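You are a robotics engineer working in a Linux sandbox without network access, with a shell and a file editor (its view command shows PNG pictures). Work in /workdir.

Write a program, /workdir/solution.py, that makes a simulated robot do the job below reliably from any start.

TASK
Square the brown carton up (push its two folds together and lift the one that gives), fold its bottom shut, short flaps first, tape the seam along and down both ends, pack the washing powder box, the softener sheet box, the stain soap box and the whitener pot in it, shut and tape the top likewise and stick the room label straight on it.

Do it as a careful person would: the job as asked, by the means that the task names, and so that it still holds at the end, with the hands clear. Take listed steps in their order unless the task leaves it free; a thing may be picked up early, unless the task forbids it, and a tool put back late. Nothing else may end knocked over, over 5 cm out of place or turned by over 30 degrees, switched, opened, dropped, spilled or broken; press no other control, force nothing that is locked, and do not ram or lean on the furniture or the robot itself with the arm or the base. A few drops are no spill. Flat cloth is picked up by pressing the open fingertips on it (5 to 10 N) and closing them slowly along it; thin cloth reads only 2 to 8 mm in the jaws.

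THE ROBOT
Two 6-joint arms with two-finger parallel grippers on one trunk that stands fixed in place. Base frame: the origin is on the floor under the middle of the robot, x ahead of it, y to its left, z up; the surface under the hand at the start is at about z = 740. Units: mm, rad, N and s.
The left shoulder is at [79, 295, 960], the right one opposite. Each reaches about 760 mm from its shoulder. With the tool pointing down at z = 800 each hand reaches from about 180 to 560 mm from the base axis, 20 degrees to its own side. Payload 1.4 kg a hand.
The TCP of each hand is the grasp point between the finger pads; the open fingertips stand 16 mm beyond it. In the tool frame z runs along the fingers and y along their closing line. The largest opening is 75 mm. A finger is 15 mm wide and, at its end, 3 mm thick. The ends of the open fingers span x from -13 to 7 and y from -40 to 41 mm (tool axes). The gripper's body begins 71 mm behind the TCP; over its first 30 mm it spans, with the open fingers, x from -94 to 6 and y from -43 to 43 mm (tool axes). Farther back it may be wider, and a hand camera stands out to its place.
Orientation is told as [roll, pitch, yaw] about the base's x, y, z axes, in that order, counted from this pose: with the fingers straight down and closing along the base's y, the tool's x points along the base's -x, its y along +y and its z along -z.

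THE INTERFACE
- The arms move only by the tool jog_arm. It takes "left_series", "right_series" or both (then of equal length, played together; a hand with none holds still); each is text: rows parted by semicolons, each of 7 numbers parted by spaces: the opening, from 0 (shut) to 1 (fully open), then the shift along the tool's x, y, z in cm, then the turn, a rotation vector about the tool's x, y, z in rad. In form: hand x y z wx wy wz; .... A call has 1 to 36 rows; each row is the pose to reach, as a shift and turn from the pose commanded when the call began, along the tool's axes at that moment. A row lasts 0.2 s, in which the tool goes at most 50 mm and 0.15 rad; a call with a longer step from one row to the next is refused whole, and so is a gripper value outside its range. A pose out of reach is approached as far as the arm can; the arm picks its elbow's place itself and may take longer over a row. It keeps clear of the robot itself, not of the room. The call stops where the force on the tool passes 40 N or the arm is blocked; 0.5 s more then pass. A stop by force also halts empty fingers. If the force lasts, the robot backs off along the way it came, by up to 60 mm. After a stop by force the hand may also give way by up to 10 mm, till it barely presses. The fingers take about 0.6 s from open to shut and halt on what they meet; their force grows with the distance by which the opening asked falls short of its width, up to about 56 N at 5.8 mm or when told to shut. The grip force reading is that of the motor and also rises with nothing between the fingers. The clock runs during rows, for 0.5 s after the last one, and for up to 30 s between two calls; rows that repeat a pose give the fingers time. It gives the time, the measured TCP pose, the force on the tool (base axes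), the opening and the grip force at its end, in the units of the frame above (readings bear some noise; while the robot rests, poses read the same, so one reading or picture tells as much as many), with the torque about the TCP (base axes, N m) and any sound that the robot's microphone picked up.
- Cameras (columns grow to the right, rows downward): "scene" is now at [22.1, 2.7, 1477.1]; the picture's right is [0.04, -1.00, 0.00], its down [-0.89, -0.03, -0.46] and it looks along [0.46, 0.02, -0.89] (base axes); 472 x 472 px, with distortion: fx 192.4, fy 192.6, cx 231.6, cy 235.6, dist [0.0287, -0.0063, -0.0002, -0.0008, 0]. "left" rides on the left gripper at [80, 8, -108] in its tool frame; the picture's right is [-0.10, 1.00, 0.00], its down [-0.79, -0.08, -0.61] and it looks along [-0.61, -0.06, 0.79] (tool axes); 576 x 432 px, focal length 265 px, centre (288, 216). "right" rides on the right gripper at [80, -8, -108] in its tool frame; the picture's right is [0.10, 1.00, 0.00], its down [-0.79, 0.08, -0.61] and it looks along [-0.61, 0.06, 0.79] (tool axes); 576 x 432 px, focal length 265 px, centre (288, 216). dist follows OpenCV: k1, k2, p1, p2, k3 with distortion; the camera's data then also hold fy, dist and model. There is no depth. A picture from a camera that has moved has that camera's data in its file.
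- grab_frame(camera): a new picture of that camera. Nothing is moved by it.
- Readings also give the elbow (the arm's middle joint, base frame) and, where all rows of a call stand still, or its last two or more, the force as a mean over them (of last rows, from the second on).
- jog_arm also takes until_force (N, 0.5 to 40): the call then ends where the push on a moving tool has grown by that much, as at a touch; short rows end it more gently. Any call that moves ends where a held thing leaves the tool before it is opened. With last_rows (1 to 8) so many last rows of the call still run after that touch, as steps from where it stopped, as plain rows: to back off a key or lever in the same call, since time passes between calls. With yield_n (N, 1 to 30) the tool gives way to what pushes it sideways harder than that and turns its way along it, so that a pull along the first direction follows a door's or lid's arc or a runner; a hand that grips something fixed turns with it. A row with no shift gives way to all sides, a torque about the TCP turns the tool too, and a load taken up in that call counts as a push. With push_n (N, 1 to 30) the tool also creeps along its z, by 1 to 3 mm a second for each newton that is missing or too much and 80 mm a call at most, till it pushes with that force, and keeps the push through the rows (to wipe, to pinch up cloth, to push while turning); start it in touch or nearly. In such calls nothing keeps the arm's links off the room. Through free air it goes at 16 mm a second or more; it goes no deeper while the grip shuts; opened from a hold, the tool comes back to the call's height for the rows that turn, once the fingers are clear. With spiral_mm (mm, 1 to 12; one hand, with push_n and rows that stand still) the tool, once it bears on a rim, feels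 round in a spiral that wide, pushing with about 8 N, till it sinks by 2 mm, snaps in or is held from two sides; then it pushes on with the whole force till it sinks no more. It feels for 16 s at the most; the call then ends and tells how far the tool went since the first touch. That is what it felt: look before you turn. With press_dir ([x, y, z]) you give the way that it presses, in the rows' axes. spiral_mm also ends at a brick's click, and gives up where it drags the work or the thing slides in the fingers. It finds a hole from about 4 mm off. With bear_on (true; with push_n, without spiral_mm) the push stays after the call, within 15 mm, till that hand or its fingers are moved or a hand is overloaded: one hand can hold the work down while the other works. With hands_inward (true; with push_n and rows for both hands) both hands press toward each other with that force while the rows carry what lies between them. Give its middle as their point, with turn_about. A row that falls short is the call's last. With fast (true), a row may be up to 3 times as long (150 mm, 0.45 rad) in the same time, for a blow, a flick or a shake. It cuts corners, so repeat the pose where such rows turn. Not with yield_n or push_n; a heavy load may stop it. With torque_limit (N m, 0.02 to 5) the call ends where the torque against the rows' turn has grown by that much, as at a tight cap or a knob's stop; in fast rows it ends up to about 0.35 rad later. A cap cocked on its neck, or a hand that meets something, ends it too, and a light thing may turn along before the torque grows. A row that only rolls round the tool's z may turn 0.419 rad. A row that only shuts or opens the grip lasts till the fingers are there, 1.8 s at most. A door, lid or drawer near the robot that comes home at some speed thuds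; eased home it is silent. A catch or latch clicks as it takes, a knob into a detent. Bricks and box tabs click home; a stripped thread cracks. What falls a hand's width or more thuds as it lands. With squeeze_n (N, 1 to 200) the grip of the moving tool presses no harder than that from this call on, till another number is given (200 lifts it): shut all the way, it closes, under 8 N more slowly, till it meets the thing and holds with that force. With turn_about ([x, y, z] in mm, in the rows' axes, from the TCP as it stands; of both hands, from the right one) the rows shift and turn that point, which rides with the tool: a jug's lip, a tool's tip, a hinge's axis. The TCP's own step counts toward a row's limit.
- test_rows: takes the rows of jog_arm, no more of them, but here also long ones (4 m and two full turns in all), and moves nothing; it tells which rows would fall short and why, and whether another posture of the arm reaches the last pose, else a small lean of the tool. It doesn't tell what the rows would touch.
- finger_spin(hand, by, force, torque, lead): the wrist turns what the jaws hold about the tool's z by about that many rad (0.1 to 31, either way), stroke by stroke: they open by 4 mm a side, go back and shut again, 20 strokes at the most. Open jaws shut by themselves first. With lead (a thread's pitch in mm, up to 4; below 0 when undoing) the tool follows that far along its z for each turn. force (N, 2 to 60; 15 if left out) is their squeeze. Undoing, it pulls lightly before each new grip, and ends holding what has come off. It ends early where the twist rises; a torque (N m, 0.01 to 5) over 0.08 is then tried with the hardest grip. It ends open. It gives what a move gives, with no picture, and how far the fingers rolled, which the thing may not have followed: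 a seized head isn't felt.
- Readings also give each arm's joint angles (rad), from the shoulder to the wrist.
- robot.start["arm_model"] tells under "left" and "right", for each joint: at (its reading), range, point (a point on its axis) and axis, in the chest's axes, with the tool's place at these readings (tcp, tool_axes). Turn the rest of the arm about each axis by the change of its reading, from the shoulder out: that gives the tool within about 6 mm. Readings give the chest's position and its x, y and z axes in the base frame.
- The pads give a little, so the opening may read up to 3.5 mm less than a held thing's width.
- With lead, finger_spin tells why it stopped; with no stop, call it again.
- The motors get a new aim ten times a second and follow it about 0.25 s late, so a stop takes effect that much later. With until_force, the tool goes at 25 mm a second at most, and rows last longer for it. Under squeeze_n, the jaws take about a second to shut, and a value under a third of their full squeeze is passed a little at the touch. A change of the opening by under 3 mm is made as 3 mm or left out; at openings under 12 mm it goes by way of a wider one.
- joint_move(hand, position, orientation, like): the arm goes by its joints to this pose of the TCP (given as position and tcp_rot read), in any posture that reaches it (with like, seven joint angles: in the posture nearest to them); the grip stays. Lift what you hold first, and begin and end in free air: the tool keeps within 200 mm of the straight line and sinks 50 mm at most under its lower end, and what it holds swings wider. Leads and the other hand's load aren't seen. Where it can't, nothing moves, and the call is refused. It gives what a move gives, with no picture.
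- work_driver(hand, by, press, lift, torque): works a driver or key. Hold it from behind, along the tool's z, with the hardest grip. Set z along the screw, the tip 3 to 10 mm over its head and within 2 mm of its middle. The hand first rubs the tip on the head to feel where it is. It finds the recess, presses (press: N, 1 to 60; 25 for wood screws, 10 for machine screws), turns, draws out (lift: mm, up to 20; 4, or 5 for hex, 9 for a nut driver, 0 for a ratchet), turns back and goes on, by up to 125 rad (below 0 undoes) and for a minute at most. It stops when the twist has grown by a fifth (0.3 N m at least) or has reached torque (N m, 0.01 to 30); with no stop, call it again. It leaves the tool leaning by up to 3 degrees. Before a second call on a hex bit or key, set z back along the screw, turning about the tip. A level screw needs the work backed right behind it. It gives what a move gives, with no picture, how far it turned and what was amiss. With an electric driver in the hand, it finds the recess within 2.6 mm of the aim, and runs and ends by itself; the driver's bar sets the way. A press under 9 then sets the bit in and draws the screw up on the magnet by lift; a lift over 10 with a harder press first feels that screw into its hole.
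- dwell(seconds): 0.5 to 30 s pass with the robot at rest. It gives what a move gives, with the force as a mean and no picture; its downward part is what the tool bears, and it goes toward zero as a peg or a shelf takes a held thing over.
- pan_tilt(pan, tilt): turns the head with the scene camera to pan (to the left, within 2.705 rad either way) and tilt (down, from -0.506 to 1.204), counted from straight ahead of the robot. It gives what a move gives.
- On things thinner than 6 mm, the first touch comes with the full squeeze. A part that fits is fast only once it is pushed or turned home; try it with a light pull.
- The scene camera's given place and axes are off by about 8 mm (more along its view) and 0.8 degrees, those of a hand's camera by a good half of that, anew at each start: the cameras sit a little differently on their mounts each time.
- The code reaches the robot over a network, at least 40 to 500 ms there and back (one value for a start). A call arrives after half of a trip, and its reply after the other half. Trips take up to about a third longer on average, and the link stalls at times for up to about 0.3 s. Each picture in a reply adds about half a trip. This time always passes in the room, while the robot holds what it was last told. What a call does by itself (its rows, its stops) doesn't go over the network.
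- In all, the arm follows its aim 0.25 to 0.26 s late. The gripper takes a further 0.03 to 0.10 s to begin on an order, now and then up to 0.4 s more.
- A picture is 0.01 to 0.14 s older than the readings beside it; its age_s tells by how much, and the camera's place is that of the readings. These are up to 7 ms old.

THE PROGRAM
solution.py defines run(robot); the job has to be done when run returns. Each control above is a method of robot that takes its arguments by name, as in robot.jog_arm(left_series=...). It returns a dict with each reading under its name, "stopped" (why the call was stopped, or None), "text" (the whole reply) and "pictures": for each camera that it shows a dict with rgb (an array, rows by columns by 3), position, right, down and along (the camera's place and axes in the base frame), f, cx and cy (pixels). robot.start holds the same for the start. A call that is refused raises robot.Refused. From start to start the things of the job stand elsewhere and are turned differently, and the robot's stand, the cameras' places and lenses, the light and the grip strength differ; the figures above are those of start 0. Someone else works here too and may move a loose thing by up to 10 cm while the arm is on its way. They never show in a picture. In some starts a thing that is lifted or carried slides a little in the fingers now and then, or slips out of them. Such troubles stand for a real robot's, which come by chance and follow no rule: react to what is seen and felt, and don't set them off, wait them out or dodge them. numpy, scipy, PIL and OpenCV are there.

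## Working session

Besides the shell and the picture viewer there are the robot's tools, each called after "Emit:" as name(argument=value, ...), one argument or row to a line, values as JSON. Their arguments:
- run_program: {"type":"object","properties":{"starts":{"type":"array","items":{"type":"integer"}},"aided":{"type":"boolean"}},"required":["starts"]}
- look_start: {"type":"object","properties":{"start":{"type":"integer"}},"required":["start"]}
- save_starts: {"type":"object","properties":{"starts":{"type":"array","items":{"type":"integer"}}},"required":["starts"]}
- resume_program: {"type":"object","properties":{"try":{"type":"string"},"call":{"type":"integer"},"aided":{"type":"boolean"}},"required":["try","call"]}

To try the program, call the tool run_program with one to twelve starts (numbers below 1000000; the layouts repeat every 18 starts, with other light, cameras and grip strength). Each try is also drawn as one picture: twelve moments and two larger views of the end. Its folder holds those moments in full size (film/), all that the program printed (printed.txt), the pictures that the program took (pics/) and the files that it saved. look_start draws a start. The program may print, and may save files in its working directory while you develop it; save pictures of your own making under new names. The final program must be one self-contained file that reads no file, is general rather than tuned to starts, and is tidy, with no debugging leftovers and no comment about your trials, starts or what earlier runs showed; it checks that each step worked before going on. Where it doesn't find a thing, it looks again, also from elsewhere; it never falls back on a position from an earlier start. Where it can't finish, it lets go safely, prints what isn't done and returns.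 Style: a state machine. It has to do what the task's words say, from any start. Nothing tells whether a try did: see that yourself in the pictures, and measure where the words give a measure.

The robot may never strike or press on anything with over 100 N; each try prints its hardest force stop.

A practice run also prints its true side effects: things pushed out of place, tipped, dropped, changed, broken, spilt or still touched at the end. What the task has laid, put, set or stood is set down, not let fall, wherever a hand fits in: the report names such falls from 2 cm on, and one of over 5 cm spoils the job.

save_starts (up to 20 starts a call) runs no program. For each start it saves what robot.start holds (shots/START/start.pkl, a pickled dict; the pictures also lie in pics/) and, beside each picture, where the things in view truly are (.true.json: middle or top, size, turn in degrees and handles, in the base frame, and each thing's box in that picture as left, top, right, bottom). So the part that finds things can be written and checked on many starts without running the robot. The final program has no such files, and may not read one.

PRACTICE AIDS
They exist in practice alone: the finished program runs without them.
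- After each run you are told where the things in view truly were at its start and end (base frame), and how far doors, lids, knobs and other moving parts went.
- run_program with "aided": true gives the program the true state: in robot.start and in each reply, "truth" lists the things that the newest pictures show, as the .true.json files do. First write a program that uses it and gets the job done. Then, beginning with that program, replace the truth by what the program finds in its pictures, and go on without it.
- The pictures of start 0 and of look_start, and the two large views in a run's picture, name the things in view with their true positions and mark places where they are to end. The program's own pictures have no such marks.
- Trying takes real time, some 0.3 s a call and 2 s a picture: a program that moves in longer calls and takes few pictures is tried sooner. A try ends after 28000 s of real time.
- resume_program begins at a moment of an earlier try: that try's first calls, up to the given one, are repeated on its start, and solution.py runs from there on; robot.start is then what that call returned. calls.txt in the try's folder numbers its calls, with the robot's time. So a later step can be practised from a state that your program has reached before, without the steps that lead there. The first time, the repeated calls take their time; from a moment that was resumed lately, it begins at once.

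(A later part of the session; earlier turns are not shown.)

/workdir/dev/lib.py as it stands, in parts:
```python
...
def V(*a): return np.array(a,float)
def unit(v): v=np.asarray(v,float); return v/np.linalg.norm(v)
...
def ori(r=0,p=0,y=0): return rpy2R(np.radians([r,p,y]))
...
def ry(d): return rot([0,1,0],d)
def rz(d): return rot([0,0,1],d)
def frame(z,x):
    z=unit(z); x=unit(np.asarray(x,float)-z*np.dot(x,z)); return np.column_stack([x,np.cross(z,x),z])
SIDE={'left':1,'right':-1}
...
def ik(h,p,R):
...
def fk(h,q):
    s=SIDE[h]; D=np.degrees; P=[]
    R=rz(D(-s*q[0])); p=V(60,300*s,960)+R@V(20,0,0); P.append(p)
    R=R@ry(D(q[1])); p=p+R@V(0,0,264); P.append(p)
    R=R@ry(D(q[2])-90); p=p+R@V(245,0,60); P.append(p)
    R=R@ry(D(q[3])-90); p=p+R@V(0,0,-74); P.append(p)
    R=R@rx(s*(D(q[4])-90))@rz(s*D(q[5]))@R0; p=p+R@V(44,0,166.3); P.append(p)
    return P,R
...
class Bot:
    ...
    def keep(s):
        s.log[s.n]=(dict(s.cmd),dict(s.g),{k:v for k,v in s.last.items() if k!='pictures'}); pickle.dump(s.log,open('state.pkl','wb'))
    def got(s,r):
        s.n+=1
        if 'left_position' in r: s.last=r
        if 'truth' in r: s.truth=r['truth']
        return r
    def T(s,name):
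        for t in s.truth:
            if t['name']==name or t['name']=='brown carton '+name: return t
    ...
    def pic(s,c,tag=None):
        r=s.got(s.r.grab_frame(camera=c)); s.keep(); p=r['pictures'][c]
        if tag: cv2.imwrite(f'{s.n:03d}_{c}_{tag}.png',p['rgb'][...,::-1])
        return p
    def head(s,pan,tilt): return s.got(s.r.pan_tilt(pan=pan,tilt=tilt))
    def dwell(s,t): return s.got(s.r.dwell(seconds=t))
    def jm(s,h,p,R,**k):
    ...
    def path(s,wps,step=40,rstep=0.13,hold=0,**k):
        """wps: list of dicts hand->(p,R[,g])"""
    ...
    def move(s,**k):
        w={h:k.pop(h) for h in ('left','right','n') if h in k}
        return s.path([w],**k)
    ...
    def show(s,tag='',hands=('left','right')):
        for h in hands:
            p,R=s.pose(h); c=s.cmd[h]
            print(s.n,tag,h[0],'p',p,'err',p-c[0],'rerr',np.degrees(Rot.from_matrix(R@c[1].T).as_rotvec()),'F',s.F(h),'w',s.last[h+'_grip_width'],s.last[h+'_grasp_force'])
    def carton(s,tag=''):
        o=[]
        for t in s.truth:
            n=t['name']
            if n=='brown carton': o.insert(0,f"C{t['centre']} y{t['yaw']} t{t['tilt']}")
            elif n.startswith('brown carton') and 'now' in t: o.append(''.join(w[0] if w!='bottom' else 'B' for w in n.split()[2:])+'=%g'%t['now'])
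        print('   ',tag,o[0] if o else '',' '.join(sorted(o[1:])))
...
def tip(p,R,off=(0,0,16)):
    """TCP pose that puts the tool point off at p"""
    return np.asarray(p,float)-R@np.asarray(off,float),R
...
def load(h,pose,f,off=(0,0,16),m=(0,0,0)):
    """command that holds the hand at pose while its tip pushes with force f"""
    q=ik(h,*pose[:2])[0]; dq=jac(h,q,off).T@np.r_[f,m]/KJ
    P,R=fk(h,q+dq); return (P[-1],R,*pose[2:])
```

View /workdir/runs/011_start0/film.png

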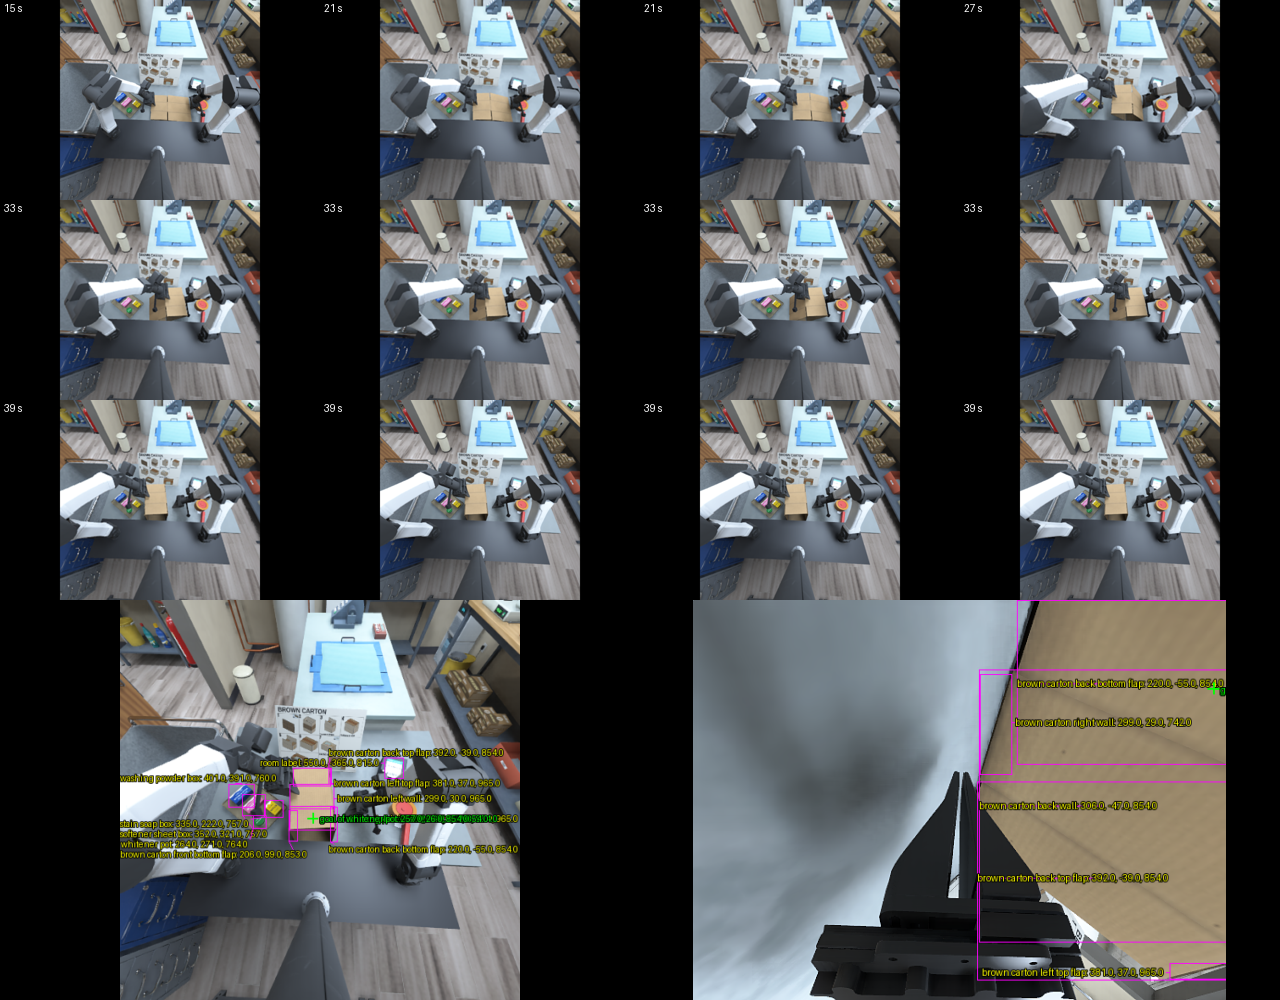

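```bash
cd /workdir; cat > solution.py <<'E'
import sys; sys.path.insert(0,'/workdir/dev')
from lib import *
def run(robot):
    b=Bot(robot,res=(11,18))
    x=308
    off=V(0,20,14)
    def step(th,f,yC=-292,zC=740,al=10,n=3,back=0):
        k=np.clip((th-18)/72,0,1)
        a=np.radians(th); A=V(x,yC+153+220*np.cos(a),742+220*np.sin(a)); C=V(x,yC,zC)
        d=unit(C-A)
        RL=ry(-15*k)@ori(-25-10*min(1,2*k)); RR=ori(al)
        return dict(left=load('left',tip(A-RL[:,2]*back,RL,off),f*d,off),right=load('right',tip(C,RR),[0,-f*d[1],-2*(zC<741)]),n=n)
    for a in ((65,1,-292,750),(70,1,-180,755,25),(80,1,-120,755,35),(90,1,-120,755,40)):
        b.path([step(*a)],hold=1); b.show(str(a[0])); b.carton()
    for top in (95,105,115,125,135):
        b.path([step(t,1,-120,755,50,n=1) for t in range(90,top+1,5)],hold=2); b.carton('top %d'%top)
        b.path([step(t,0,-120,755,50,n=1) for t in range(top,top-50,-5)],hold=2); b.carton('   rest')
        b.path([step(t,0,-120,755,50,n=1) for t in range(top-45,90,5)]or[step(90,0,-120,755,50)])
E
```

```text
(no output)
```

Emit:
resume_program(
  try="011_start0",
  call=18,
  aided=true,
)

```text
start 0: the program ran to its end; ended at 64 s after 19 calls; force stops 0; side effects: none; picture: runs/012_start0/film.png
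truly, at the start (base frame, mm): brown carton middle [308.0, -19.0, 742.0], turned -90.0 degrees; washing powder box middle [401.0, 391.0, 760.0], turned 145.0 degrees; brown carton inside top [266.0, -19.0, 818.0], turned -90.0 degrees; softener sheet box middle [352.0, 321.0, 757.0], turned 145.0 degrees; stain soap box middle [335.0, 222.0, 757.0], turned 145.0 degrees; whitener pot middle [264.0, 271.0, 764.0], turned 145.0 degrees; room label middle [550.0, -365.0, 815.0], turned -108.0 degrees; brown carton left bottom flap middle [226.0, 17.0, 748.0], turned to 0.0 degrees (shut 90.0, open 0.0); brown carton left wall middle [308.0, 16.0, 748.0], turned to 2.0 degrees (shut 90.0, open 0.0); brown carton front bottom flap middle [222.0, -18.0, 742.0], turned to 0.0 degrees (shut 90.0, open 0.0); brown carton left top flap middle [391.0, 16.0, 748.0], turned to 0.0 degrees (shut 90.0, open 0.0); brown carton front top flap middle [395.0, -19.0, 742.0], turned to 0.0 degrees (shut 90.0, open 0.0); brown carton back bottom flap middle [221.0, -168.0, 751.0], turned to 0.0 degrees (shut 90.0, open 0.0); brown carton back wall middle [307.0, -169.0, 751.0], turned to 178.0 degrees (shut 90.0, open 0.0); goods tray middle [350.0, 319.0, 746.0], turned 145.0 degrees; brown carton back top flap middle [394.0, -169.0, 751.0], turned to 0.0 degrees (shut 90.0, open 0.0)
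truly, at the end (base frame, mm): brown carton middle [298.0, 133.0, 763.0], turned -87.0 degrees; washing powder box middle [401.0, 391.0, 760.0], turned 145.0 degrees; brown carton inside top [257.0, 116.0, 838.0], turned -87.0 degrees; softener sheet box middle [352.0, 321.0, 757.0], turned 145.0 degrees; stain soap box middle [335.0, 223.0, 757.0], turned 145.0 degrees; whitener pot middle [264.0, 271.0, 764.0], turned 145.0 degrees; room label middle [550.0, -365.0, 815.0], turned -108.0 degrees; brown carton right wall middle [307.0, -44.0, 772.0], turned to 34.8 degrees (shut 90.0, open 0.0); brown carton right bottom flap middle [225.0, -48.0, 772.0], turned to 0.1 degrees (shut 90.0, open 0.0); brown carton right top flap middle [389.0, -40.0, 772.0], turned to 0.4 degrees (shut 90.0, open 0.0); brown carton back wall middle [305.0, -5.0, 827.0], turned to 145.2 degrees (shut 90.0, open 0.0); brown carton back bottom flap middle [219.0, -9.0, 827.0], turned to 0.0 degrees (shut 90.0, open 0.0); brown carton back top flap middle [391.0, 0.0, 827.0], turned to 0.0 degrees (shut 90.0, open 0.0); brown carton left wall middle [296.0, 173.0, 818.0], turned to 34.8 degrees (shut 90.0, open 0.0); brown carton left top flap middle [379.0, 177.0, 818.0], turned to 0.1 degrees (shut 90.0, open 0.0); brown carton left bottom flap middle [214.0, 169.0, 818.0], turned to 0.0 degrees (shut 90.0, open 0.0)
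truly, parts that move: brown carton left bottom flap turns from 90 (shut) to 0 (open) degrees: 0 at the start, 0 to 0 on the way, 0 at the end; brown carton left wall turns from 90 (shut) to 0 (open) degrees: 2 at the start, 2 to 100.8 on the way, 34.8 at the end; brown carton front bottom flap turns from 90 (shut) to 0 (open) degrees: 0 at the start, 0 to 0.1 on the way, 0.1 at the end; brown carton left top flap turns from 90 (shut) to 0 (open) degrees: 0 at the start, 0 to 0.1 on the way, 0.1 at the end; brown carton front top flap turns from 90 (shut) to 0 (open) degrees: 0 at the start, 0 to 0.2 on the way, 0.2 at the end; brown carton back bottom flap turns from 90 (shut) to 0 (open) degrees: 0 at the start, 0 to 0 on the way, 0 at the end; brown carton back wall turns from 90 (shut) to 0 (open) degrees: 178 at the start, 79.2 to 178 on the way, 145.2 at the end; brown carton back top flap turns from 90 (shut) to 0 (open) degrees: 0 at the start, 0 to 0 on the way, 0 at the end
19 65 l p [299.5 -40.2 958.7] err [-4.1 15.9 -4.7] rerr [2.9 1.3 0.4] F [-3.1  6.5  1.1] w 40.3 0.1
19 65 r p [ 310.2 -301.5  756.9] err [ 2.6 -9.6 -9.2] rerr [-2.2 -0.1 -0.2] F [ 5.4 -4.7 -6.3] w 2.0 0.2
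     C[301.0, -87.0, 837.0] y-88.0 t60 bBf=-0 btf=0 bw=118.2 lBf=0 ltf=0 lw=61.8 rBf=0.1 rw=61.8
20 70 l p [310.2  39.7 970.7] err [ 7.   1.1 -0. ] rerr [ 1.1 -0.7  1.6] F [ 5.2 -0.7  3.3] w 40.3 0.5
20 70 r p [ 309.2 -200.9  764.7] err [  0.9 -16.6  -5.8] rerr [-4.9  0.1  0.9] F [ 2.2 -3.3 -0.3] w 2.0 0.1
     C[300.0, 4.0, 843.0] y-88.0 t66 bBf=-0 btf=0 bw=107.5 ftf=0 lBf=0 ltf=0 lw=72.5 rBf=0.1 rw=72.5
21 80 l p [311.1  58.9 984. ] err [ 9.  -3.1  4. ] rerr [ 0.2 -1.3  1.2] F [ 4.7 -1.5  4.5] w 39.9 0.1
21 80 r p [ 313.2 -143.   763.4] err [  4.8 -15.8  -5.8] rerr [-4.8 -0.9  0.1] F [-0.3 -3.9  1.3] w 2.0 0.1
     C[300.0, 42.0, 850.0] y-87.0 t78 bBf=-0 btf=0 bw=95.6 ftf=0 lBf=0 ltf=0 lw=84.4 rBf=0.1 rw=84.4
22 90 l p [296.   26.4 988.9] err [-5.1  2.2  6.5] rerr [-1.  -0.3 -0.4] F [-4.5  5.9  0.8] w 39.9 0.0
22 90 r p [ 314.1 -138.6  763.5] err [ 5.9 -9.8 -4.7] rerr [-4.2 -0.3 -0.8] F [ 0.6 -0.5  1.7] w 2.0 0.1
     C[300.0, 29.0, 853.0] y-86.0 t87 bBf=-0 btf=0 bw=85.1 fBf=-0 lBf=0 ltf=0 lw=94.9 rBf=0.1 rw=94.9
    top 95 C[300.0, 19.0, 853.0] y93.0 t93 bBf=-0 btf=0 bw=79.2 fBf=-0 lBf=0 ltf=0 lw=100.8 rBf=0.1 rw=100.8
       rest C[298.0, 133.0, 763.0] y-87.0 t11 bBf=0 btf=0 bw=145.2 ftf=0.2 lBf=0 ltf=0.1 lw=34.8 rBf=0.1 rw=34.8
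    top 105 C[298.0, 133.0, 763.0] y-87.0 t11 bBf=0 btf=0 bw=145.2 lBf=0 ltf=0.1 lw=34.8 rBf=0.1 rw=34.8
       rest C[298.0, 133.0, 763.0] y-87.0 t11 bBf=0 btf=0 bw=145.2 ftf=0.2 lBf=0 ltf=0.1 lw=34.8 rBf=0.1 rw=34.8
    top 115 C[298.0, 133.0, 763.0] y-87.0 t11 bBf=0 btf=0 bw=145.2 fBf=0.1 lBf=0 lw=34.8 rBf=0.1 rw=34.8
       rest C[298.0, 133.0, 763.0] y-87.0 t11 bBf=0 btf=0 bw=145.2 ftf=0.2 lBf=0 ltf=0.1 lw=34.8 rBf=0.1 rw=34.8
    top 125 C[298.0, 133.0, 763.0] y-87.0 t11 bBf=0 btf=0 bw=145.2 fBf=0.1 ftf=0.2 lw=34.8 rBf=0.1 rw=34.8
       rest C[298.0, 133.0, 763.0] y-87.0 t11 bBf=0 btf=0 bw=145.2 ftf=0.2 lBf=0 ltf=0.1 lw=34.8 rBf=0.1 rw=34.8
    top 135 C[298.0, 133.0, 763.0] y-87.0 t11 bBf=0 btf=0 bw=145.2 fBf=0.1 ftf=0.2 lw=34.8 rBf=0.1 rw=34.8
       rest C[298.0, 133.0, 763.0] y-87.0 t11 bBf=0 btf=0 bw=145.2 lBf=0 ltf=0.1 lw=34.8 rBf=0.1 rw=34.8
```

```bash
cd /workdir; cat > solution.py <<'E'
import sys; sys.path.insert(0,'/workdir/dev')
from lib import *
def run(robot):
    b=Bot(robot,res=(12,23))
    x=308
    off=V(0,20,14)
    def step(th,f,yC=-292,zC=740,al=10,n=3,back=0):
        k=np.clip((th-18)/72,0,1)
        a=np.radians(th); A=V(x,yC+153+220*np.cos(a),742+220*np.sin(a)); C=V(x,yC,zC)
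        d=unit(C-A)
        RL=ry(-15*k)@ori(-25-10*min(1,2*k)); RR=ori(al)
        return dict(left=load('left',tip(A-RL[:,2]*back,RL,off),f*d,off),right=load('right',tip(C,RR),[0,-f*d[1],-2*(zC<741)]),n=n)
    for t in (105,115,125,135):
        b.path([step(t,1,-120,755,55)],hold=1); b.carton('up %d'%t); b.show('',['left'])
    for t in range(125,50,-10):
        b.path([step(t,0,-120,755,55)],hold=1); b.carton('down %d'%t)
        if b.T('left wall') and b.T('left wall')['now']>t+25: break
    b.dwell(10); b.carton()
E
```

```text
(no output)
```

Emit:
resume_program(
  try="012_start0",
  call=23,
  aided=true,
)

```text
start 0: the program ran to its end; ended at 59 s after 13 calls; force stops 0; side effects: kit carton left is still touched; picture: runs/013_start0/film.png
truly, at the start (base frame, mm): brown carton middle [308.0, -19.0, 742.0], turned -90.0 degrees; washing powder box middle [401.0, 391.0, 760.0], turned 145.0 degrees; brown carton inside top [266.0, -19.0, 818.0], turned -90.0 degrees; softener sheet box middle [352.0, 321.0, 757.0], turned 145.0 degrees; stain soap box middle [335.0, 222.0, 757.0], turned 145.0 degrees; whitener pot middle [264.0, 271.0, 764.0], turned 145.0 degrees; room label middle [550.0, -365.0, 815.0], turned -108.0 degrees; brown carton left bottom flap middle [226.0, 17.0, 748.0], turned to 0.0 degrees (shut 90.0, open 0.0); brown carton left wall middle [308.0, 16.0, 748.0], turned to 2.0 degrees (shut 90.0, open 0.0); brown carton front bottom flap middle [222.0, -18.0, 742.0], turned to 0.0 degrees (shut 90.0, open 0.0); brown carton left top flap middle [391.0, 16.0, 748.0], turned to 0.0 degrees (shut 90.0, open 0.0); brown carton front top flap middle [395.0, -19.0, 742.0], turned to 0.0 degrees (shut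 90.0, open 0.0); brown carton back bottom flap middle [221.0, -168.0, 751.0], turned to 0.0 degrees (shut 90.0, open 0.0); brown carton back wall middle [307.0, -169.0, 751.0], turned to 178.0 degrees (shut 90.0, open 0.0); goods tray middle [350.0, 319.0, 746.0], turned 145.0 degrees; brown carton back top flap middle [394.0, -169.0, 751.0], turned to 0.0 degrees (shut 90.0, open 0.0)
truly, at the end (base frame, mm): brown carton middle [302.0, 103.0, 830.0], turned -87.0 degrees; washing powder box middle [401.0, 391.0, 760.0], turned 145.0 degrees; brown carton inside top [264.0, 39.0, 876.0], turned -87.0 degrees; softener sheet box middle [352.0, 321.0, 757.0], turned 145.0 degrees; stain soap box middle [335.0, 222.0, 757.0], turned 145.0 degrees; whitener pot middle [264.0, 271.0, 764.0], turned 145.0 degrees; room label middle [550.0, -365.0, 815.0], turned -108.0 degrees; brown carton left wall middle [303.0, 93.0, 926.0], turned to 56.7 degrees (shut 90.0, open 0.0); brown carton left top flap middle [385.0, 98.0, 926.0], turned to 0.0 degrees (shut 90.0, open 0.0); brown carton right wall middle [311.0, -40.0, 746.0], turned to 56.7 degrees (shut 90.0, open 0.0); brown carton left bottom flap middle [221.0, 88.0, 926.0], turned to 0.0 degrees (shut 90.0, open 0.0); brown carton back wall middle [311.0, -49.0, 842.0], turned to 123.3 degrees (shut 90.0, open 0.0); brown carton right bottom flap middle [228.0, -44.0, 747.0], turned to 1.0 degrees (shut 90.0, open 0.0); brown carton back bottom flap middle [225.0, -54.0, 842.0], turned to -0.0 degrees (shut 90.0, open 0.0); brown carton front top flap middle [388.0, 108.0, 830.0], turned to 0.1 degrees (shut 90.0, open 0.0); brown carton back top flap middle [397.0, -44.0, 842.0], turned to 0.1 degrees (shut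 90.0, open 0.0)
truly, parts that move: brown carton left bottom flap turns from 90 (shut) to 0 (open) degrees: 0 at the start, 0 to 0 on the way, 0 at the end; brown carton left wall turns from 90 (shut) to 0 (open) degrees: 2 at the start, 2 to 135 on the way, 56.7 at the end; brown carton front bottom flap turns from 90 (shut) to 0 (open) degrees: 0 at the start, 0 to 0.2 on the way, 0.2 at the end; brown carton left top flap turns from 90 (shut) to 0 (open) degrees: 0 at the start, 0 to 0 on the way, 0 at the end; brown carton front top flap turns from 90 (shut) to 0 (open) degrees: 0 at the start, 0 to 0.1 on the way, 0.1 at the end; brown carton back bottom flap turns from 90 (shut) to 0 (open) degrees: 0 at the start, 0 to 0 on the way, -0 at the end; brown carton back wall turns from 90 (shut) to 0 (open) degrees: 178 at the start, 45 to 178 on the way, 123.3 at the end; brown carton back top flap turns from 90 (shut) to 0 (open) degrees: 0 at the start, 0 to 0.1 on the way, 0.1 at the end
    up 105 C[300.0, 0.0, 850.0] y92.0 t104 bBf=-0 btf=0 bw=68.3 fBf=-0 ftf=0 lBf=0 ltf=0 lw=111.7 rBf=0.1
24  l p [299.5 -33.1 983.2] err [-1.4 -1.3  9.5] rerr [-2.  -0.8 -0.5] F [-5.   5.2 -0.9] w 39.9 0.0
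    up 115 C[300.0, -15.0, 843.0] y93.0 t115 bBf=-0 btf=0 bw=58.3 fBf=-0 ftf=0 lBf=0 ltf=0 lw=121.7 rBf=0.1
25  l p [300.9 -68.1 969.1] err [ 0.2 -1.   9.4] rerr [-2.1 -0.7 -0.6] F [-3.9  4.5 -0.6] w 39.9 0.1
  # 26 ['the right forearm leant on something, up to 6 N']
    up 125 C[289.0, -9.0, 830.0] y102.0 t129 bBf=-0 btf=0.1 bw=46.2 fBf=0 ftf=0 lBf=0 ltf=0 lw=133.8 rBf=1.1
26  l p [299.7 -86.5 941.9] err [-0.9 12.9  2.3] rerr [ 1.   0.3 -0.1] F [-5.2 10.6 -0.1] w 40.3 1.2
  # 27 ['the right forearm leant on something, up to 15 N']
    up 135 C[291.0, -13.0, 828.0] y102.0 t131 bBf=-0 btf=0.1 bw=45 fBf=0 ftf=0 lBf=0 ltf=0 lw=135 rBf=1.1
27  l p [301.2 -95.4 936.3] err [ 0.7 32.2 22.4] rerr [3.2 0.8 0.5] F [-5.6 19.7 14. ] w 40.3 1.7
  # 28 ['the right forearm leant on something, up to 15 N']
    down 125 C[290.0, -10.0, 828.0] y102.0 t131 bBf=-0 btf=0.1 bw=45 fBf=0 ftf=0 lBf=0 ltf=0 lw=135 rBf=1.1
  # 29 ['the right forearm leant on something, up to 6 N']
    down 115 C[289.0, -2.0, 842.0] y101.0 t126 bBf=-0 btf=0.1 bw=57.3 fBf=0 ftf=0 lBf=0 ltf=0 lw=122.7 rBf=1
    down 105 C[286.0, 19.0, 845.0] y101.0 t113 bBf=-0 btf=0.1 bw=66.7 fBf=0.1 ftf=0 lBf=0 ltf=0 lw=113.3 rBf=1
    down 95 C[286.0, 35.0, 852.0] y107.0 t104 bBf=-0 btf=0.1 bw=75.5 fBf=0.2 ftf=0 lBf=0 ltf=0 lw=104.5 rBf=1
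    down 85 C[287.0, 53.0, 856.0] y138.0 t95 bBf=-0 btf=0.1 bw=85 fBf=0.2 ftf=0 lBf=0 ltf=0 lw=95.1 rBf=1
    down 75 C[286.0, 71.0, 856.0] y-128.0 t86 bBf=-0 btf=0.1 bw=93.9 fBf=0.2 ftf=0.1 lBf=0 ltf=0 lw=86.1 rBf=1
    down 65 C[300.0, 83.0, 843.0] y-84.0 t66 bBf=-0 btf=0.1 bw=114.2 fBf=0.2 ftf=0.1 lBf=0 ltf=0 lw=65.8 rBf=1
    down 55 C[302.0, 102.0, 831.0] y-87.0 t54 bBf=-0 btf=0.1 bw=123.3 fBf=0.2 ftf=0.1 lBf=0 ltf=0 lw=56.7 rBf=1
     C[302.0, 103.0, 830.0] y-87.0 t53 bBf=-0 btf=0.1 bw=123.3 fBf=0.2 ftf=0.1 lBf=0 ltf=0 lw=56.7 rBf=1
```

```bash
cd /workdir; cat > solution.py <<'E'
import sys; sys.path.insert(0,'/workdir/dev')
from lib import *
def run(robot):
    b=Bot(robot,res=(13,30))
    p,R=b.cmd['left']
    for d in ((0,20,15),(0,40,25),(0,60,30),(0,90,30),(0,120,30),(0,150,30),(0,200,30)):
        b.move(left=(p+d,R),hold=1); b.carton(str(d))
    b.dwell(10); b.carton()
E
```

```text
(no output)
```

Emit:
resume_program(
  try="013_start0",
  call=30,
  aided=true,
)

```text
start 0: the program ran to its end; ended at 60 s after 8 calls; force stops 0; side effects: kit carton front bottom is still touched; picture: runs/014_start0/film.png
truly, at the start (base frame, mm): brown carton middle [308.0, -19.0, 742.0], turned -90.0 degrees; washing powder box middle [401.0, 391.0, 760.0], turned 145.0 degrees; brown carton inside top [266.0, -19.0, 818.0], turned -90.0 degrees; softener sheet box middle [352.0, 321.0, 757.0], turned 145.0 degrees; stain soap box middle [335.0, 222.0, 757.0], turned 145.0 degrees; whitener pot middle [264.0, 271.0, 764.0], turned 145.0 degrees; room label middle [550.0, -365.0, 815.0], turned -108.0 degrees; brown carton left bottom flap middle [226.0, 17.0, 748.0], turned to 0.0 degrees (shut 90.0, open 0.0); brown carton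 left wall middle [308.0, 16.0, 748.0], turned to 2.0 degrees (shut 90.0, open 0.0); brown carton front bottom flap middle [222.0, -18.0, 742.0], turned to 0.0 degrees (shut 90.0, open 0.0); brown carton left top flap middle [391.0, 16.0, 748.0], turned to 0.0 degrees (shut 90.0, open 0.0); brown carton front top flap middle [395.0, -19.0, 742.0], turned to 0.0 degrees (shut 90.0, open 0.0); brown carton back bottom flap middle [221.0, -168.0, 751.0], turned to 0.0 degrees (shut 90.0, open 0.0); brown carton back wall middle [307.0, -169.0, 751.0], turned to 178.0 degrees (shut 90.0, open 0.0); goods tray middle [350.0, 319.0, 746.0], turned 145.0 degrees; brown carton back top flap middle [394.0, -169.0, 751.0], turned to 0.0 degrees (shut 90.0, open 0.0)
truly, at the end (base frame, mm): brown carton middle [282.0, 54.0, 853.0], turned 102.0 degrees; washing powder box middle [401.0, 391.0, 760.0], turned 145.0 degrees; softener sheet box middle [352.0, 321.0, 757.0], turned 145.0 degrees; stain soap box middle [335.0, 222.0, 757.0], turned 145.0 degrees; whitener pot middle [264.0, 271.0, 764.0], turned 145.0 degrees; room label middle [550.0, -365.0, 815.0], turned -108.0 degrees; brown carton back wall middle [313.0, -96.0, 854.0], turned to 87.4 degrees (shut 90.0, open 0.0); brown carton back bottom flap middle [229.0, -114.0, 854.0], turned to -0.0 degrees (shut 90.0, open 0.0); brown carton right wall middle [297.0, -16.0, 742.0], turned to 92.6 degrees (shut 90.0, open 0.0); brown carton right bottom flap middle [216.0, -33.0, 742.0], turned to 1.0 degrees (shut 90.0, open 0.0); brown carton back top flap middle [398.0, -79.0, 854.0], turned to 0.1 degrees (shut 90.0, open 0.0); brown carton right top flap middle [377.0, 1.0, 742.0], turned to 0.4 degrees (shut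 90.0, open 0.0); brown carton front top flap middle [367.0, 72.0, 853.0], turned to 0.0 degrees (shut 90.0, open 0.0); brown carton left top flap middle [380.0, -9.0, 965.0], turned to 0.0 degrees (shut 90.0, open 0.0); brown carton left wall middle [299.0, -26.0, 965.0], turned to 92.6 degrees (shut 90.0, open 0.0); brown carton front bottom flap middle [198.0, 36.0, 853.0], turned to 0.2 degrees (shut 90.0, open 0.0)
truly, parts that move: brown carton left bottom flap turns from 90 (shut) to 0 (open) degrees: 0 at the start, 0 to 0 on the way, 0 at the end; brown carton left wall turns from 90 (shut) to 0 (open) degrees: 2 at the start, 2 to 135 on the way, 92.6 at the end; brown carton front bottom flap turns from 90 (shut) to 0 (open) degrees: 0 at the start, 0 to 0.2 on the way, 0.2 at the end; brown carton left top flap turns from 90 (shut) to 0 (open) degrees: 0 at the start, 0 to 0 on the way, 0 at the end; brown carton front top flap turns from 90 (shut) to 0 (open) degrees: 0 at the start, 0 to 0 on the way, 0 at the end; brown carton back bottom flap turns from 90 (shut) to 0 (open) degrees: 0 at the start, 0 to 0 on the way, -0 at the end; brown carton back wall turns from 90 (shut) to 0 (open) degrees: 178 at the start, 45 to 178 on the way, 87.4 at the end; brown carton back top flap turns from 90 (shut) to 0 (open) degrees: 0 at the start, 0 to 0.1 on the way, 0.1 at the end
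    (0, 20, 15) C[284.0, 40.0, 852.0] y101.0 t101 bBf=-0 btf=0.1 bw=79.3 ftf=0 lBf=0 ltf=0 lw=100.7 rBf=1 rtf=0.4 rw=100.7
    (0, 40, 25) C[283.0, 51.0, 853.0] y102.0 t94 bBf=-0 btf=0.1 bw=85.7 ftf=0 lBf=0 ltf=0 lw=94.3 rBf=1 rtf=0.4 rw=94.3
    (0, 60, 30) C[282.0, 53.0, 853.0] y102.0 t93 bBf=-0 btf=0.1 bw=86.7 ftf=0 lBf=0 ltf=0 lw=93.3 rBf=1 rtf=0.4 rw=93.3
    (0, 90, 30) C[282.0, 53.0, 853.0] y102.0 t93 bBf=-0 btf=0.1 bw=86.9 ftf=0 lBf=0 ltf=0 lw=93.1 rBf=1 rtf=0.4 rw=93.1
    (0, 120, 30) C[282.0, 54.0, 853.0] y102.0 t93 bBf=-0 btf=0.1 bw=87.1 ftf=0 lBf=0 ltf=0 lw=92.9 rBf=1 rtf=0.4 rw=92.9
    (0, 150, 30) C[282.0, 54.0, 853.0] y102.0 t93 bBf=-0 btf=0.1 bw=87.3 ftf=0 lBf=0 ltf=0 lw=92.7 rBf=1 rtf=0.4 rw=92.7
    (0, 200, 30) C[282.0, 54.0, 853.0] y102.0 t93 bBf=-0 btf=0.1 bw=87.4 fBf=0.2 ftf=0 ltf=0 lw=92.6 rBf=1 rtf=0.4 rw=92.6
     C[282.0, 54.0, 853.0] y102.0 t93 bBf=-0 btf=0.1 bw=87.4 fBf=0.2 ftf=0 ltf=0 lw=92.6 rBf=1 rtf=0.4 rw=92.6
```

```bash
cd /workdir
cat > tmp/flip.py <<'E'
import sys; sys.path.insert(0,'/workdir/dev')
from lib import *
def clamp(h,c,Rc,kap,half=78):
    s=SIDE[h]; k=np.radians(kap)
    z=V(0,-s*np.cos(k),-np.sin(k)); x=V(0,-s*np.sin(k),np.cos(k))
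    R=Rc@frame(z,x)
    return tip(c+Rc@V(0,s*half,0),R)
def clear(h,q):
    P,R=fk(h,q); o=[]
    for a,b_,r in ((P[1],P[2],32),(P[2],P[3],35),(P[3],P[3]+R[:,2]*90,40)):
        for t in np.linspace(0,1,8):
            p=a+(b_-a)*t; o.append(np.hypot(max(p[0]-147,0),max(p[2]-890,0))-r)
    return min(o)
if __name__=='__main__':
  for cx in (300,350,450):
   for kap in (30,40):
    for p0 in (-90,-75,-60):
        o=[]
        for t in (0,.5,1):
            c=V(cx+(30 if cx<400 else -40)*t,0,853+60*np.sin(np.pi*t)+10*t)
            q,m=ik('left',*clamp('left',c,ry(p0+90*t),kap)); o.append((round(m,2),round(clear('left',q))))
        print(cx,kap,p0,o)
E
python3 tmp/flip.py
```

```text
300 30 -90 [(np.float64(-0.9), -7), (np.float64(0.24), 94), (np.float64(0.19), 143)]
300 30 -75 [(np.float64(-0.59), -4), (np.float64(0.22), 119), (np.float64(0.19), 145)]
300 30 -60 [(np.float64(-0.18), 9), (np.float64(0.19), 130), (np.float64(0.21), 147)]
300 40 -90 [(np.float64(-1.09), -35), (np.float64(0.21), 99), (np.float64(0.19), 143)]
300 40 -75 [(np.float64(-0.74), -31), (np.float64(0.2), 119), (np.float64(0.2), 150)]
300 40 -60 [(np.float64(-0.21), 2), (np.float64(0.17), 130), (np.float64(0.23), 156)]
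350 30 -90 [(np.float64(-0.61), 42), (np.float64(0.3), 128), (np.float64(0.23), 193)]
350 30 -75 [(np.float64(-0.29), 45), (np.float64(0.26), 158), (np.float64(0.24), 195)]
350 30 -60 [(np.float64(0.09), 57), (np.float64(0.23), 178), (np.float64(0.26), 197)]
350 40 -90 [(np.float64(-0.76), 13), (np.float64(0.29), 131), (np.float64(0.23), 193)]
350 40 -75 [(np.float64(-0.39), 17), (np.float64(0.25), 163), (np.float64(0.24), 200)]
350 40 -60 [(np.float64(0.08), 39), (np.float64(0.22), 178), (np.float64(0.27), 206)]
450 30 -90 [(np.float64(-0.18), 141), (np.float64(0.33), 183), (np.float64(0.25), 220)]
450 30 -75 [(np.float64(0.13), 144), (np.float64(0.3), 211), (np.float64(0.26), 225)]
450 30 -60 [(np.float64(0.39), 156), (np.float64(0.27), 233), (np.float64(0.28), 227)]
450 40 -90 [(np.float64(-0.29), 112), (np.float64(0.32), 178), (np.float64(0.25), 223)]
450 40 -75 [(np.float64(0.06), 116), (np.float64(0.29), 216), (np.float64(0.26), 230)]
450 40 -60 [(np.float64(0.38), 134), (np.float64(0.27), 241), (np.float64(0.29), 236)]
```

```bash
cd /workdir; cat > tmp/f2.py <<'E'
import sys; sys.path.insert(0,'/workdir/tmp')
from flip import *
for kap in (30,40):
  for cx in (280,320,360,400,440,480):
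    for z in (800,853,920):
        ok=[p for p in range(-90,91,5) if ik('left',*clamp('left',V(cx,0,z),ry(p),kap))[1]>0.08 and clear('left',ik('left',*clamp('left',V(cx,0,z),ry(p),kap))[0])>15]
        print(kap,cx,z,(min(ok),max(ok)) if ok else None,end=' | ')
    print()
E
python3 tmp/f2.py
```

```text
30 280 800 (-30, 80) | 30 280 853 (-45, 75) | 30 280 920 (-45, 65) | 
30 320 800 (-45, 70) | 30 320 853 (-50, 65) | 30 320 920 (-70, 55) | 
30 360 800 (-50, 65) | 30 360 853 (-60, 60) | 30 360 920 (-75, 50) | 
30 400 800 (-60, 55) | 30 400 853 (-65, 50) | 30 400 920 (-80, 45) | 
30 440 800 (-65, 50) | 30 440 853 (-75, 45) | 30 440 920 (-85, 40) | 
30 480 800 (-75, 40) | 30 480 853 (-80, 35) | 30 480 920 (-90, 30) | 
40 280 800 (-30, 70) | 40 280 853 (-35, 65) | 40 280 920 (-45, 55) | 
40 320 800 (-45, 65) | 40 320 853 (-55, 60) | 40 320 920 (-60, 50) | 
40 360 800 (-50, 55) | 40 360 853 (-60, 50) | 40 360 920 (-75, 45) | 
40 400 800 (-55, 50) | 40 400 853 (-65, 45) | 40 400 920 (-75, 35) | 
40 440 800 (-65, 40) | 40 440 853 (-70, 40) | 40 440 920 (-80, 30) | 
40 480 800 (-70, 35) | 40 480 853 (-75, 30) | 40 480 920 (-85, 25) | 
```

```bash
cd /workdir; cat >> dev/lib.py <<'E'
def clamp(h,c,Rc,kap=35,half=78):
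    s=SIDE[h]; k=np.radians(kap)
    z=V(0,-s*np.cos(k),-np.sin(k)); x=V(0,-s*np.sin(k),np.cos(k))
    return tip(c+Rc@V(0,s*half,0),Rc@frame(z,x))
def both(c,Rc,f=0,half=78,g=0.8,kap=35,**k):
    w=dict(k)
    for h in SIDE:
        p=clamp(h,c,Rc,kap,half); w[h]=(*(load(h,p,Rc@V(0,-SIDE[h]*f,0)) if f else p),g)
    return w
E
cat > solution.py <<'E'
import sys; sys.path.insert(0,'/workdir/dev')
from lib import *
def run(robot):
    b=Bot(robot,res=(14,38))
    b.path([dict(right=([310,-220,830],None)),dict(right=([310,-240,950],None),left=([300,240,1000],None))])
    c=V(298,-21,856); Y=rz(12); p0=-40
    b.path([both(c+V(0,0,90),Y@ry(p0),half=130),both(c,Y@ry(p0),half=110)],hold=2); b.show(); b.carton()
    b.pic('scene','a')
    b.path([both(c,Y@ry(p0),half=78,n=4),both(c,Y@ry(p0),8,n=3)],hold=2); b.show(); b.carton()
    b.path([both(c+V(10,10,50),rz(6)@ry(p0),8,n=3)],hold=1); b.show(); b.carton()
    for a in (30,60,90):
        b.path([both(V(330,0,915),ry(p0+t),8) for t in range(a-25,a+1,5)],hold=1); b.show(); b.carton()
    b.path([both(V(330,0,858),ry(p0+90),8,n=6)],hold=2); b.show(); b.carton()
    b.pic('scene','b')
    b.path([both(V(330,0,863),ry(p0+90),0,n=3),both(V(330,0,880),ry(p0+90),0,half=130,n=3)],hold=2); b.show(); b.carton()
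E
```

```text
(no output)
```

Emit:
resume_program(
  try="014_start0",
  call=37,
  aided=true,
)

```text
start 0: the program crashed; ended at 49 s after 0 calls; force stops 0; side effects: kit carton front bottom is still touched; picture: runs/015_start0/film.png
truly, at the start (base frame, mm): brown carton middle [308.0, -19.0, 742.0], turned -90.0 degrees; washing powder box middle [401.0, 391.0, 760.0], turned 145.0 degrees; brown carton inside top [266.0, -19.0, 818.0], turned -90.0 degrees; softener sheet box middle [352.0, 321.0, 757.0], turned 145.0 degrees; stain soap box middle [335.0, 222.0, 757.0], turned 145.0 degrees; whitener pot middle [264.0, 271.0, 764.0], turned 145.0 degrees; room label middle [550.0, -365.0, 815.0], turned -108.0 degrees; brown carton left bottom flap middle [226.0, 17.0, 748.0], turned to 0.0 degrees (shut 90.0, open 0.0); brown carton left wall middle [308.0, 16.0, 748.0], turned to 2.0 degrees (shut 90.0, open 0.0); brown carton front bottom flap middle [222.0, -18.0, 742.0], turned to 0.0 degrees (shut 90.0, open 0.0); brown carton left top flap middle [391.0, 16.0, 748.0], turned to 0.0 degrees (shut 90.0, open 0.0); brown carton front top flap middle [395.0, -19.0, 742.0], turned to 0.0 degrees (shut 90.0, open 0.0); brown carton back bottom flap middle [221.0, -168.0, 751.0], turned to 0.0 degrees (shut 90.0, open 0.0); brown carton back wall middle [307.0, -169.0, 751.0], turned to 178.0 degrees (shut 90.0, open 0.0); goods tray middle [350.0, 319.0, 746.0], turned 145.0 degrees; brown carton back top flap middle [394.0, -169.0, 751.0], turned to 0.0 degrees (shut 90.0, open 0.0)
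truly, at the end (base frame, mm): brown carton middle [282.0, 54.0, 853.0], turned 102.0 degrees; washing powder box middle [401.0, 391.0, 760.0], turned 145.0 degrees; brown carton inside top [257.0, -29.0, 850.0], turned 102.0 degrees; softener sheet box middle [352.0, 321.0, 757.0], turned 145.0 degrees; stain soap box middle [335.0, 222.0, 757.0], turned 145.0 degrees; whitener pot middle [264.0, 271.0, 764.0], turned 145.0 degrees; room label middle [550.0, -365.0, 815.0], turned -108.0 degrees; brown carton back wall middle [313.0, -96.0, 853.0], turned to 87.4 degrees (shut 90.0, open 0.0); brown carton back bottom flap middle [229.0, -114.0, 853.0], turned to -0.0 degrees (shut 90.0, open 0.0); brown carton right wall middle [297.0, -16.0, 742.0], turned to 92.6 degrees (shut 90.0, open 0.0); brown carton right bottom flap middle [216.0, -33.0, 742.0], turned to 1.0 degrees (shut 90.0, open 0.0); brown carton back top flap middle [398.0, -79.0, 854.0], turned to 0.1 degrees (shut 90.0, open 0.0); brown carton front top flap middle [367.0, 72.0, 853.0], turned to 0.0 degrees (shut 90.0, open 0.0); brown carton left top flap middle [380.0, -9.0, 965.0], turned to 0.0 degrees (shut 90.0, open 0.0); brown carton left wall middle [299.0, -26.0, 965.0], turned to 92.6 degrees (shut 90.0, open 0.0); brown carton front bottom flap middle [198.0, 36.0, 853.0], turned to 0.2 degrees (shut 90.0, open 0.0)
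truly, parts that move: brown carton left bottom flap turns from 90 (shut) to 0 (open) degrees: 0 at the start, 0 to 0 on the way, 0 at the end; brown carton left wall turns from 90 (shut) to 0 (open) degrees: 2 at the start, 2 to 113.3 on the way, 92.6 at the end; brown carton front bottom flap turns from 90 (shut) to 0 (open) degrees: 0 at the start, 0 to 0.2 on the way, 0.2 at the end; brown carton left top flap turns from 90 (shut) to 0 (open) degrees: 0 at the start, 0 to 0 on the way, 0 at the end; brown carton front top flap turns from 90 (shut) to 0 (open) degrees: 0 at the start, 0 to 0 on the way, 0 at the end; brown carton back bottom flap turns from 90 (shut) to 0 (open) degrees: 0 at the start, 0 to 0 on the way, -0 at the end; brown carton back wall turns from 90 (shut) to 0 (open) degrees: 178 at the start, 66.7 to 178 on the way, 87.4 at the end; brown carton back top flap turns from 90 (shut) to 0 (open) degrees: 0 at the start, 0 to 0.1 on the way, 0.1 at the end
Traceback (most recent call last):
  File "solution.py", line 4, in run
    b=Bot(robot,res=(14,38))
  File "/workdir/dev/lib.py", line 48, in __init__
    s.cmd,s.g,s.last=s.log[s.n]
                     ~~~~~^^^^^
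KeyError: 38
```

```bash
cd /workdir; python3 - <<'E'
s=open('dev/lib.py').read()
s=s.replace("def head(s,pan,tilt): return s.got(s.r.pan_tilt(pan=pan,tilt=tilt))","def head(s,pan,tilt): s.got(s.r.pan_tilt(pan=pan,tilt=tilt)); s.keep()")
s=s.replace("def dwell(s,t): return s.got(s.r.dwell(seconds=t))","def dwell(s,t): s.got(s.r.dwell(seconds=t)); s.keep()")
open('dev/lib.py','w').write(s)
E
sed -i 's/res=(14,38)/res=(14,37)/' solution.py
```

```text
(no output)
```

Emit:
resume_program(
  try="014_start0",
  call=37,
  aided=true,
)

```text
start 0: the program ran to its end; ended at 68 s after 11 calls; force stops 0; side effects: kit carton front bottom is still touched; picture: runs/016_start0/film.png
truly, at the start (base frame, mm): brown carton middle [308.0, -19.0, 742.0], turned -90.0 degrees; washing powder box middle [401.0, 391.0, 760.0], turned 145.0 degrees; brown carton inside top [266.0, -19.0, 818.0], turned -90.0 degrees; softener sheet box middle [352.0, 321.0, 757.0], turned 145.0 degrees; stain soap box middle [335.0, 222.0, 757.0], turned 145.0 degrees; whitener pot middle [264.0, 271.0, 764.0], turned 145.0 degrees; room label middle [550.0, -365.0, 815.0], turned -108.0 degrees; brown carton left bottom flap middle [226.0, 17.0, 748.0], turned to 0.0 degrees (shut 90.0, open 0.0); brown carton left wall middle [308.0, 16.0, 748.0], turned to 2.0 degrees (shut 90.0, open 0.0); brown carton front bottom flap middle [222.0, -18.0, 742.0], turned to 0.0 degrees (shut 90.0, open 0.0); brown carton left top flap middle [391.0, 16.0, 748.0], turned to 0.0 degrees (shut 90.0, open 0.0); brown carton front top flap middle [395.0, -19.0, 742.0], turned to 0.0 degrees (shut 90.0, open 0.0); brown carton back bottom flap middle [221.0, -168.0, 751.0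], turned to 0.0 degrees (shut 90.0, open 0.0); brown carton back wall middle [307.0, -169.0, 751.0], turned to 178.0 degrees (shut 90.0, open 0.0); goods tray middle [350.0, 319.0, 746.0], turned 145.0 degrees; brown carton back top flap middle [394.0, -169.0, 751.0], turned to 0.0 degrees (shut 90.0, open 0.0)
truly, at the end (base frame, mm): brown carton middle [281.0, 60.0, 853.0], turned -78.0 degrees; washing powder box middle [401.0, 391.0, 760.0], turned 145.0 degrees; softener sheet box middle [352.0, 321.0, 757.0], turned 145.0 degrees; stain soap box middle [335.0, 222.0, 757.0], turned 145.0 degrees; whitener pot middle [264.0, 271.0, 764.0], turned 145.0 degrees; room label middle [550.0, -365.0, 815.0], turned -108.0 degrees; brown carton back wall middle [314.0, -90.0, 854.0], turned to 91.1 degrees (shut 90.0, open 0.0); brown carton front top flap middle [366.0, 79.0, 853.0], turned to 0.0 degrees (shut 90.0, open 0.0); brown carton back top flap middle [398.0, -72.0, 854.0], turned to 0.1 degrees (shut 90.0, open 0.0); brown carton back bottom flap middle [229.0, -108.0, 854.0], turned to -0.0 degrees (shut 90.0, open 0.0); brown carton left wall middle [297.0, -13.0, 965.0], turned to 88.9 degrees (shut 90.0, open 0.0); brown carton left top flap middle [378.0, 5.0, 965.0], turned to 0.0 degrees (shut 90.0, open 0.0); brown carton left bottom flap middle [217.0, -30.0, 965.0], turned to 0.0 degrees (shut 90.0, open 0.0); brown carton front bottom flap middle [197.0, 42.0, 853.0], turned to 0.2 degrees (shut 90.0, open 0.0); goods tray middle [350.0, 319.0, 746.0], turned 145.0 degrees; brown carton right bottom flap middle [217.0, -34.0, 742.0], turned to 1.0 degrees (shut 90.0, open 0.0)
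truly, parts that move: brown carton left bottom flap turns from 90 (shut) to 0 (open) degrees: 0 at the start, 0 to 0 on the way, 0 at the end; brown carton left wall turns from 90 (shut) to 0 (open) degrees: 2 at the start, 2 to 92.6 on the way, 88.9 at the end; brown carton front bottom flap turns from 90 (shut) to 0 (open) degrees: 0 at the start, 0 to 0.2 on the way, 0.2 at the end; brown carton left top flap turns from 90 (shut) to 0 (open) degrees: 0 at the start, 0 to 0 on the way, 0 at the end; brown carton front top flap turns from 90 (shut) to 0 (open) degrees: 0 at the start, 0 to 0 on the way, 0 at the end; brown carton back bottom flap turns from 90 (shut) to 0 (open) degrees: 0 at the start, 0 to 0 on the way, -0 at the end; brown carton back wall turns from 90 (shut) to 0 (open) degrees: 178 at the start, 87.4 to 178 on the way, 91.1 at the end; brown carton back top flap turns from 90 (shut) to 0 (open) degrees: 0 at the start, 0 to 0.1 on the way, 0.1 at the end
rr [ 14.7 -31.3  54.1] rerr [-1.6 -0.2 -2.3] F [ 4.8 -3.9 -2.6] w 59.7 0.1
     C[282.0, 56.0, 854.0] y102.0 t92 bBf=-0 btf=0.1 bw=88.2 fBf=0.2 ftf=0 lBf=0 ltf=0 lw=91.8 rBf=1 rw=91.8
!! reach left row 0 [277.6  59.4 894.5] [0.48, 0.29, 3.02, -1.29, 1.07, 2.1] -0.05
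42  l p [285.1 111.1 972.2] err [-2.4 42.3 46.6] rerr [3.5 3.4 4. ] F [-0.7 -2.2 -4.2] w 60.1 0.0
42  r p [ 317.2 -121.9  974.5] err [ 16.3 -28.7  54.9] rerr [-1.7 -1.6 -2.3] F [ 4.1 -2.1  0.1] w 59.7 0.1
     C[282.0, 56.0, 854.0] y102.0 t92 bBf=-0 btf=0.1 bw=88.4 fBf=0.2 ftf=0 lBf=0 ltf=0 lw=91.6 rBf=1 rw=91.6
43  l p [316.9 123.4 981.3] err [-5.8 42.7 47.5] rerr [4.6 1.7 2.4] F [-6.8 -1.6 -1.3] w 60.1 0.1
43  r p [ 337.9 -110.1  983.1] err [ 15.2 -29.4  49.3] rerr [-3.5 -2.8 -3. ] F [-6.7  2.  -2. ] w 59.7 0.0
     C[281.0, 60.0, 853.0] y-78.0 t89 bBf=-0 btf=0.1 bw=90.9 fBf=0.2 ftf=0 lBf=0 ltf=0 lw=89.1 rBf=1 rw=89.1
44  l p [322.6 123.3 982.2] err [-8.4 42.7 49.7] rerr [4.2 1.5 1.7] F [-7.3 -2.3 -0.7] w 60.1 0.1
44  r p [ 344.1 -109.4  983.3] err [ 13.1 -28.8  50.8] rerr [-3.3 -2.6 -2.2] F [-6.6  1.7 -0.5] w 59.7 0.1
     C[281.0, 60.0, 853.0] y-78.0 t89 bBf=-0 btf=0.1 bw=91 fBf=0.2 ftf=0 lBf=0 ltf=0 lw=89 rBf=1 rw=89
  # 45 ['left hand out of reach, approached as far as the arm can: row 6 (row 6: joint 4 at its end (1 is at the should']
45  l p [327.6 122.1 977.3] err [-10.5  41.5  50.2] rerr [ 3.9 -4.1  1.3] F [-6.6 -0.4  0. ] w 60.1 0.1
45  r p [ 350.2 -108.9  977.2] err [ 12.1 -28.3  50.1] rerr [-3.2 -3.4 -2.4] F [-7.5  1.4  0. ] w 59.7 0.0
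     C[281.0, 60.0, 853.0] y-78.0 t89 bBf=-0 btf=0.1 bw=91 fBf=0.2 ftf=0 lBf=0 ltf=0 lw=89 rBf=1 rw=89
46  l p [335.3 125.6 928.7] err [-3.1 45.1 58.4] rerr [ 4.2 -2.8  2.1] F [ 0.5 -1.1  3.3] w 60.1 0.1
46  r p [ 355.7 -111.3  930.4] err [ 17.3 -30.8  60.1] rerr [-2.9 -1.2 -2.5] F [0.9 0.6 2. ] w 59.7 0.0
     C[281.0, 60.0, 853.0] y-78.0 t89 bBf=-0 btf=0.1 bw=91 fBf=0.2 ftf=0 lBf=0 ltf=0 lw=89 rBf=1 rw=89
  # 48 ['left hand out of reach, approached as far as the arm can: row 6 (row 6: joint 4 at its end (1 is at the should', 'right hand out of reach, approached as far as the arm can: row 6 (row 6: joint 4 at its end (1 is at the shoul']
48  l p [330.8 173.  934. ] err [-6.2 29.9 48.1] rerr [ 3.2 -1.8  3.9] F [-3.2 -1.6 -1.2] w 60.1 0.1
48  r p [ 352.8 -154.8  932.6] err [ 15.8 -11.7  46.7] rerr [-2.1 -0.8 -4.3] F [-1.8  0.9 -0.9] w 59.7 0.1
     C[281.0, 60.0, 853.0] y-78.0 t89 bBf=-0 btf=0.1 bw=91.1 fBf=0.2 ftf=0 lBf=0 ltf=0 lw=88.9 rBf=1 rw=88.9
```

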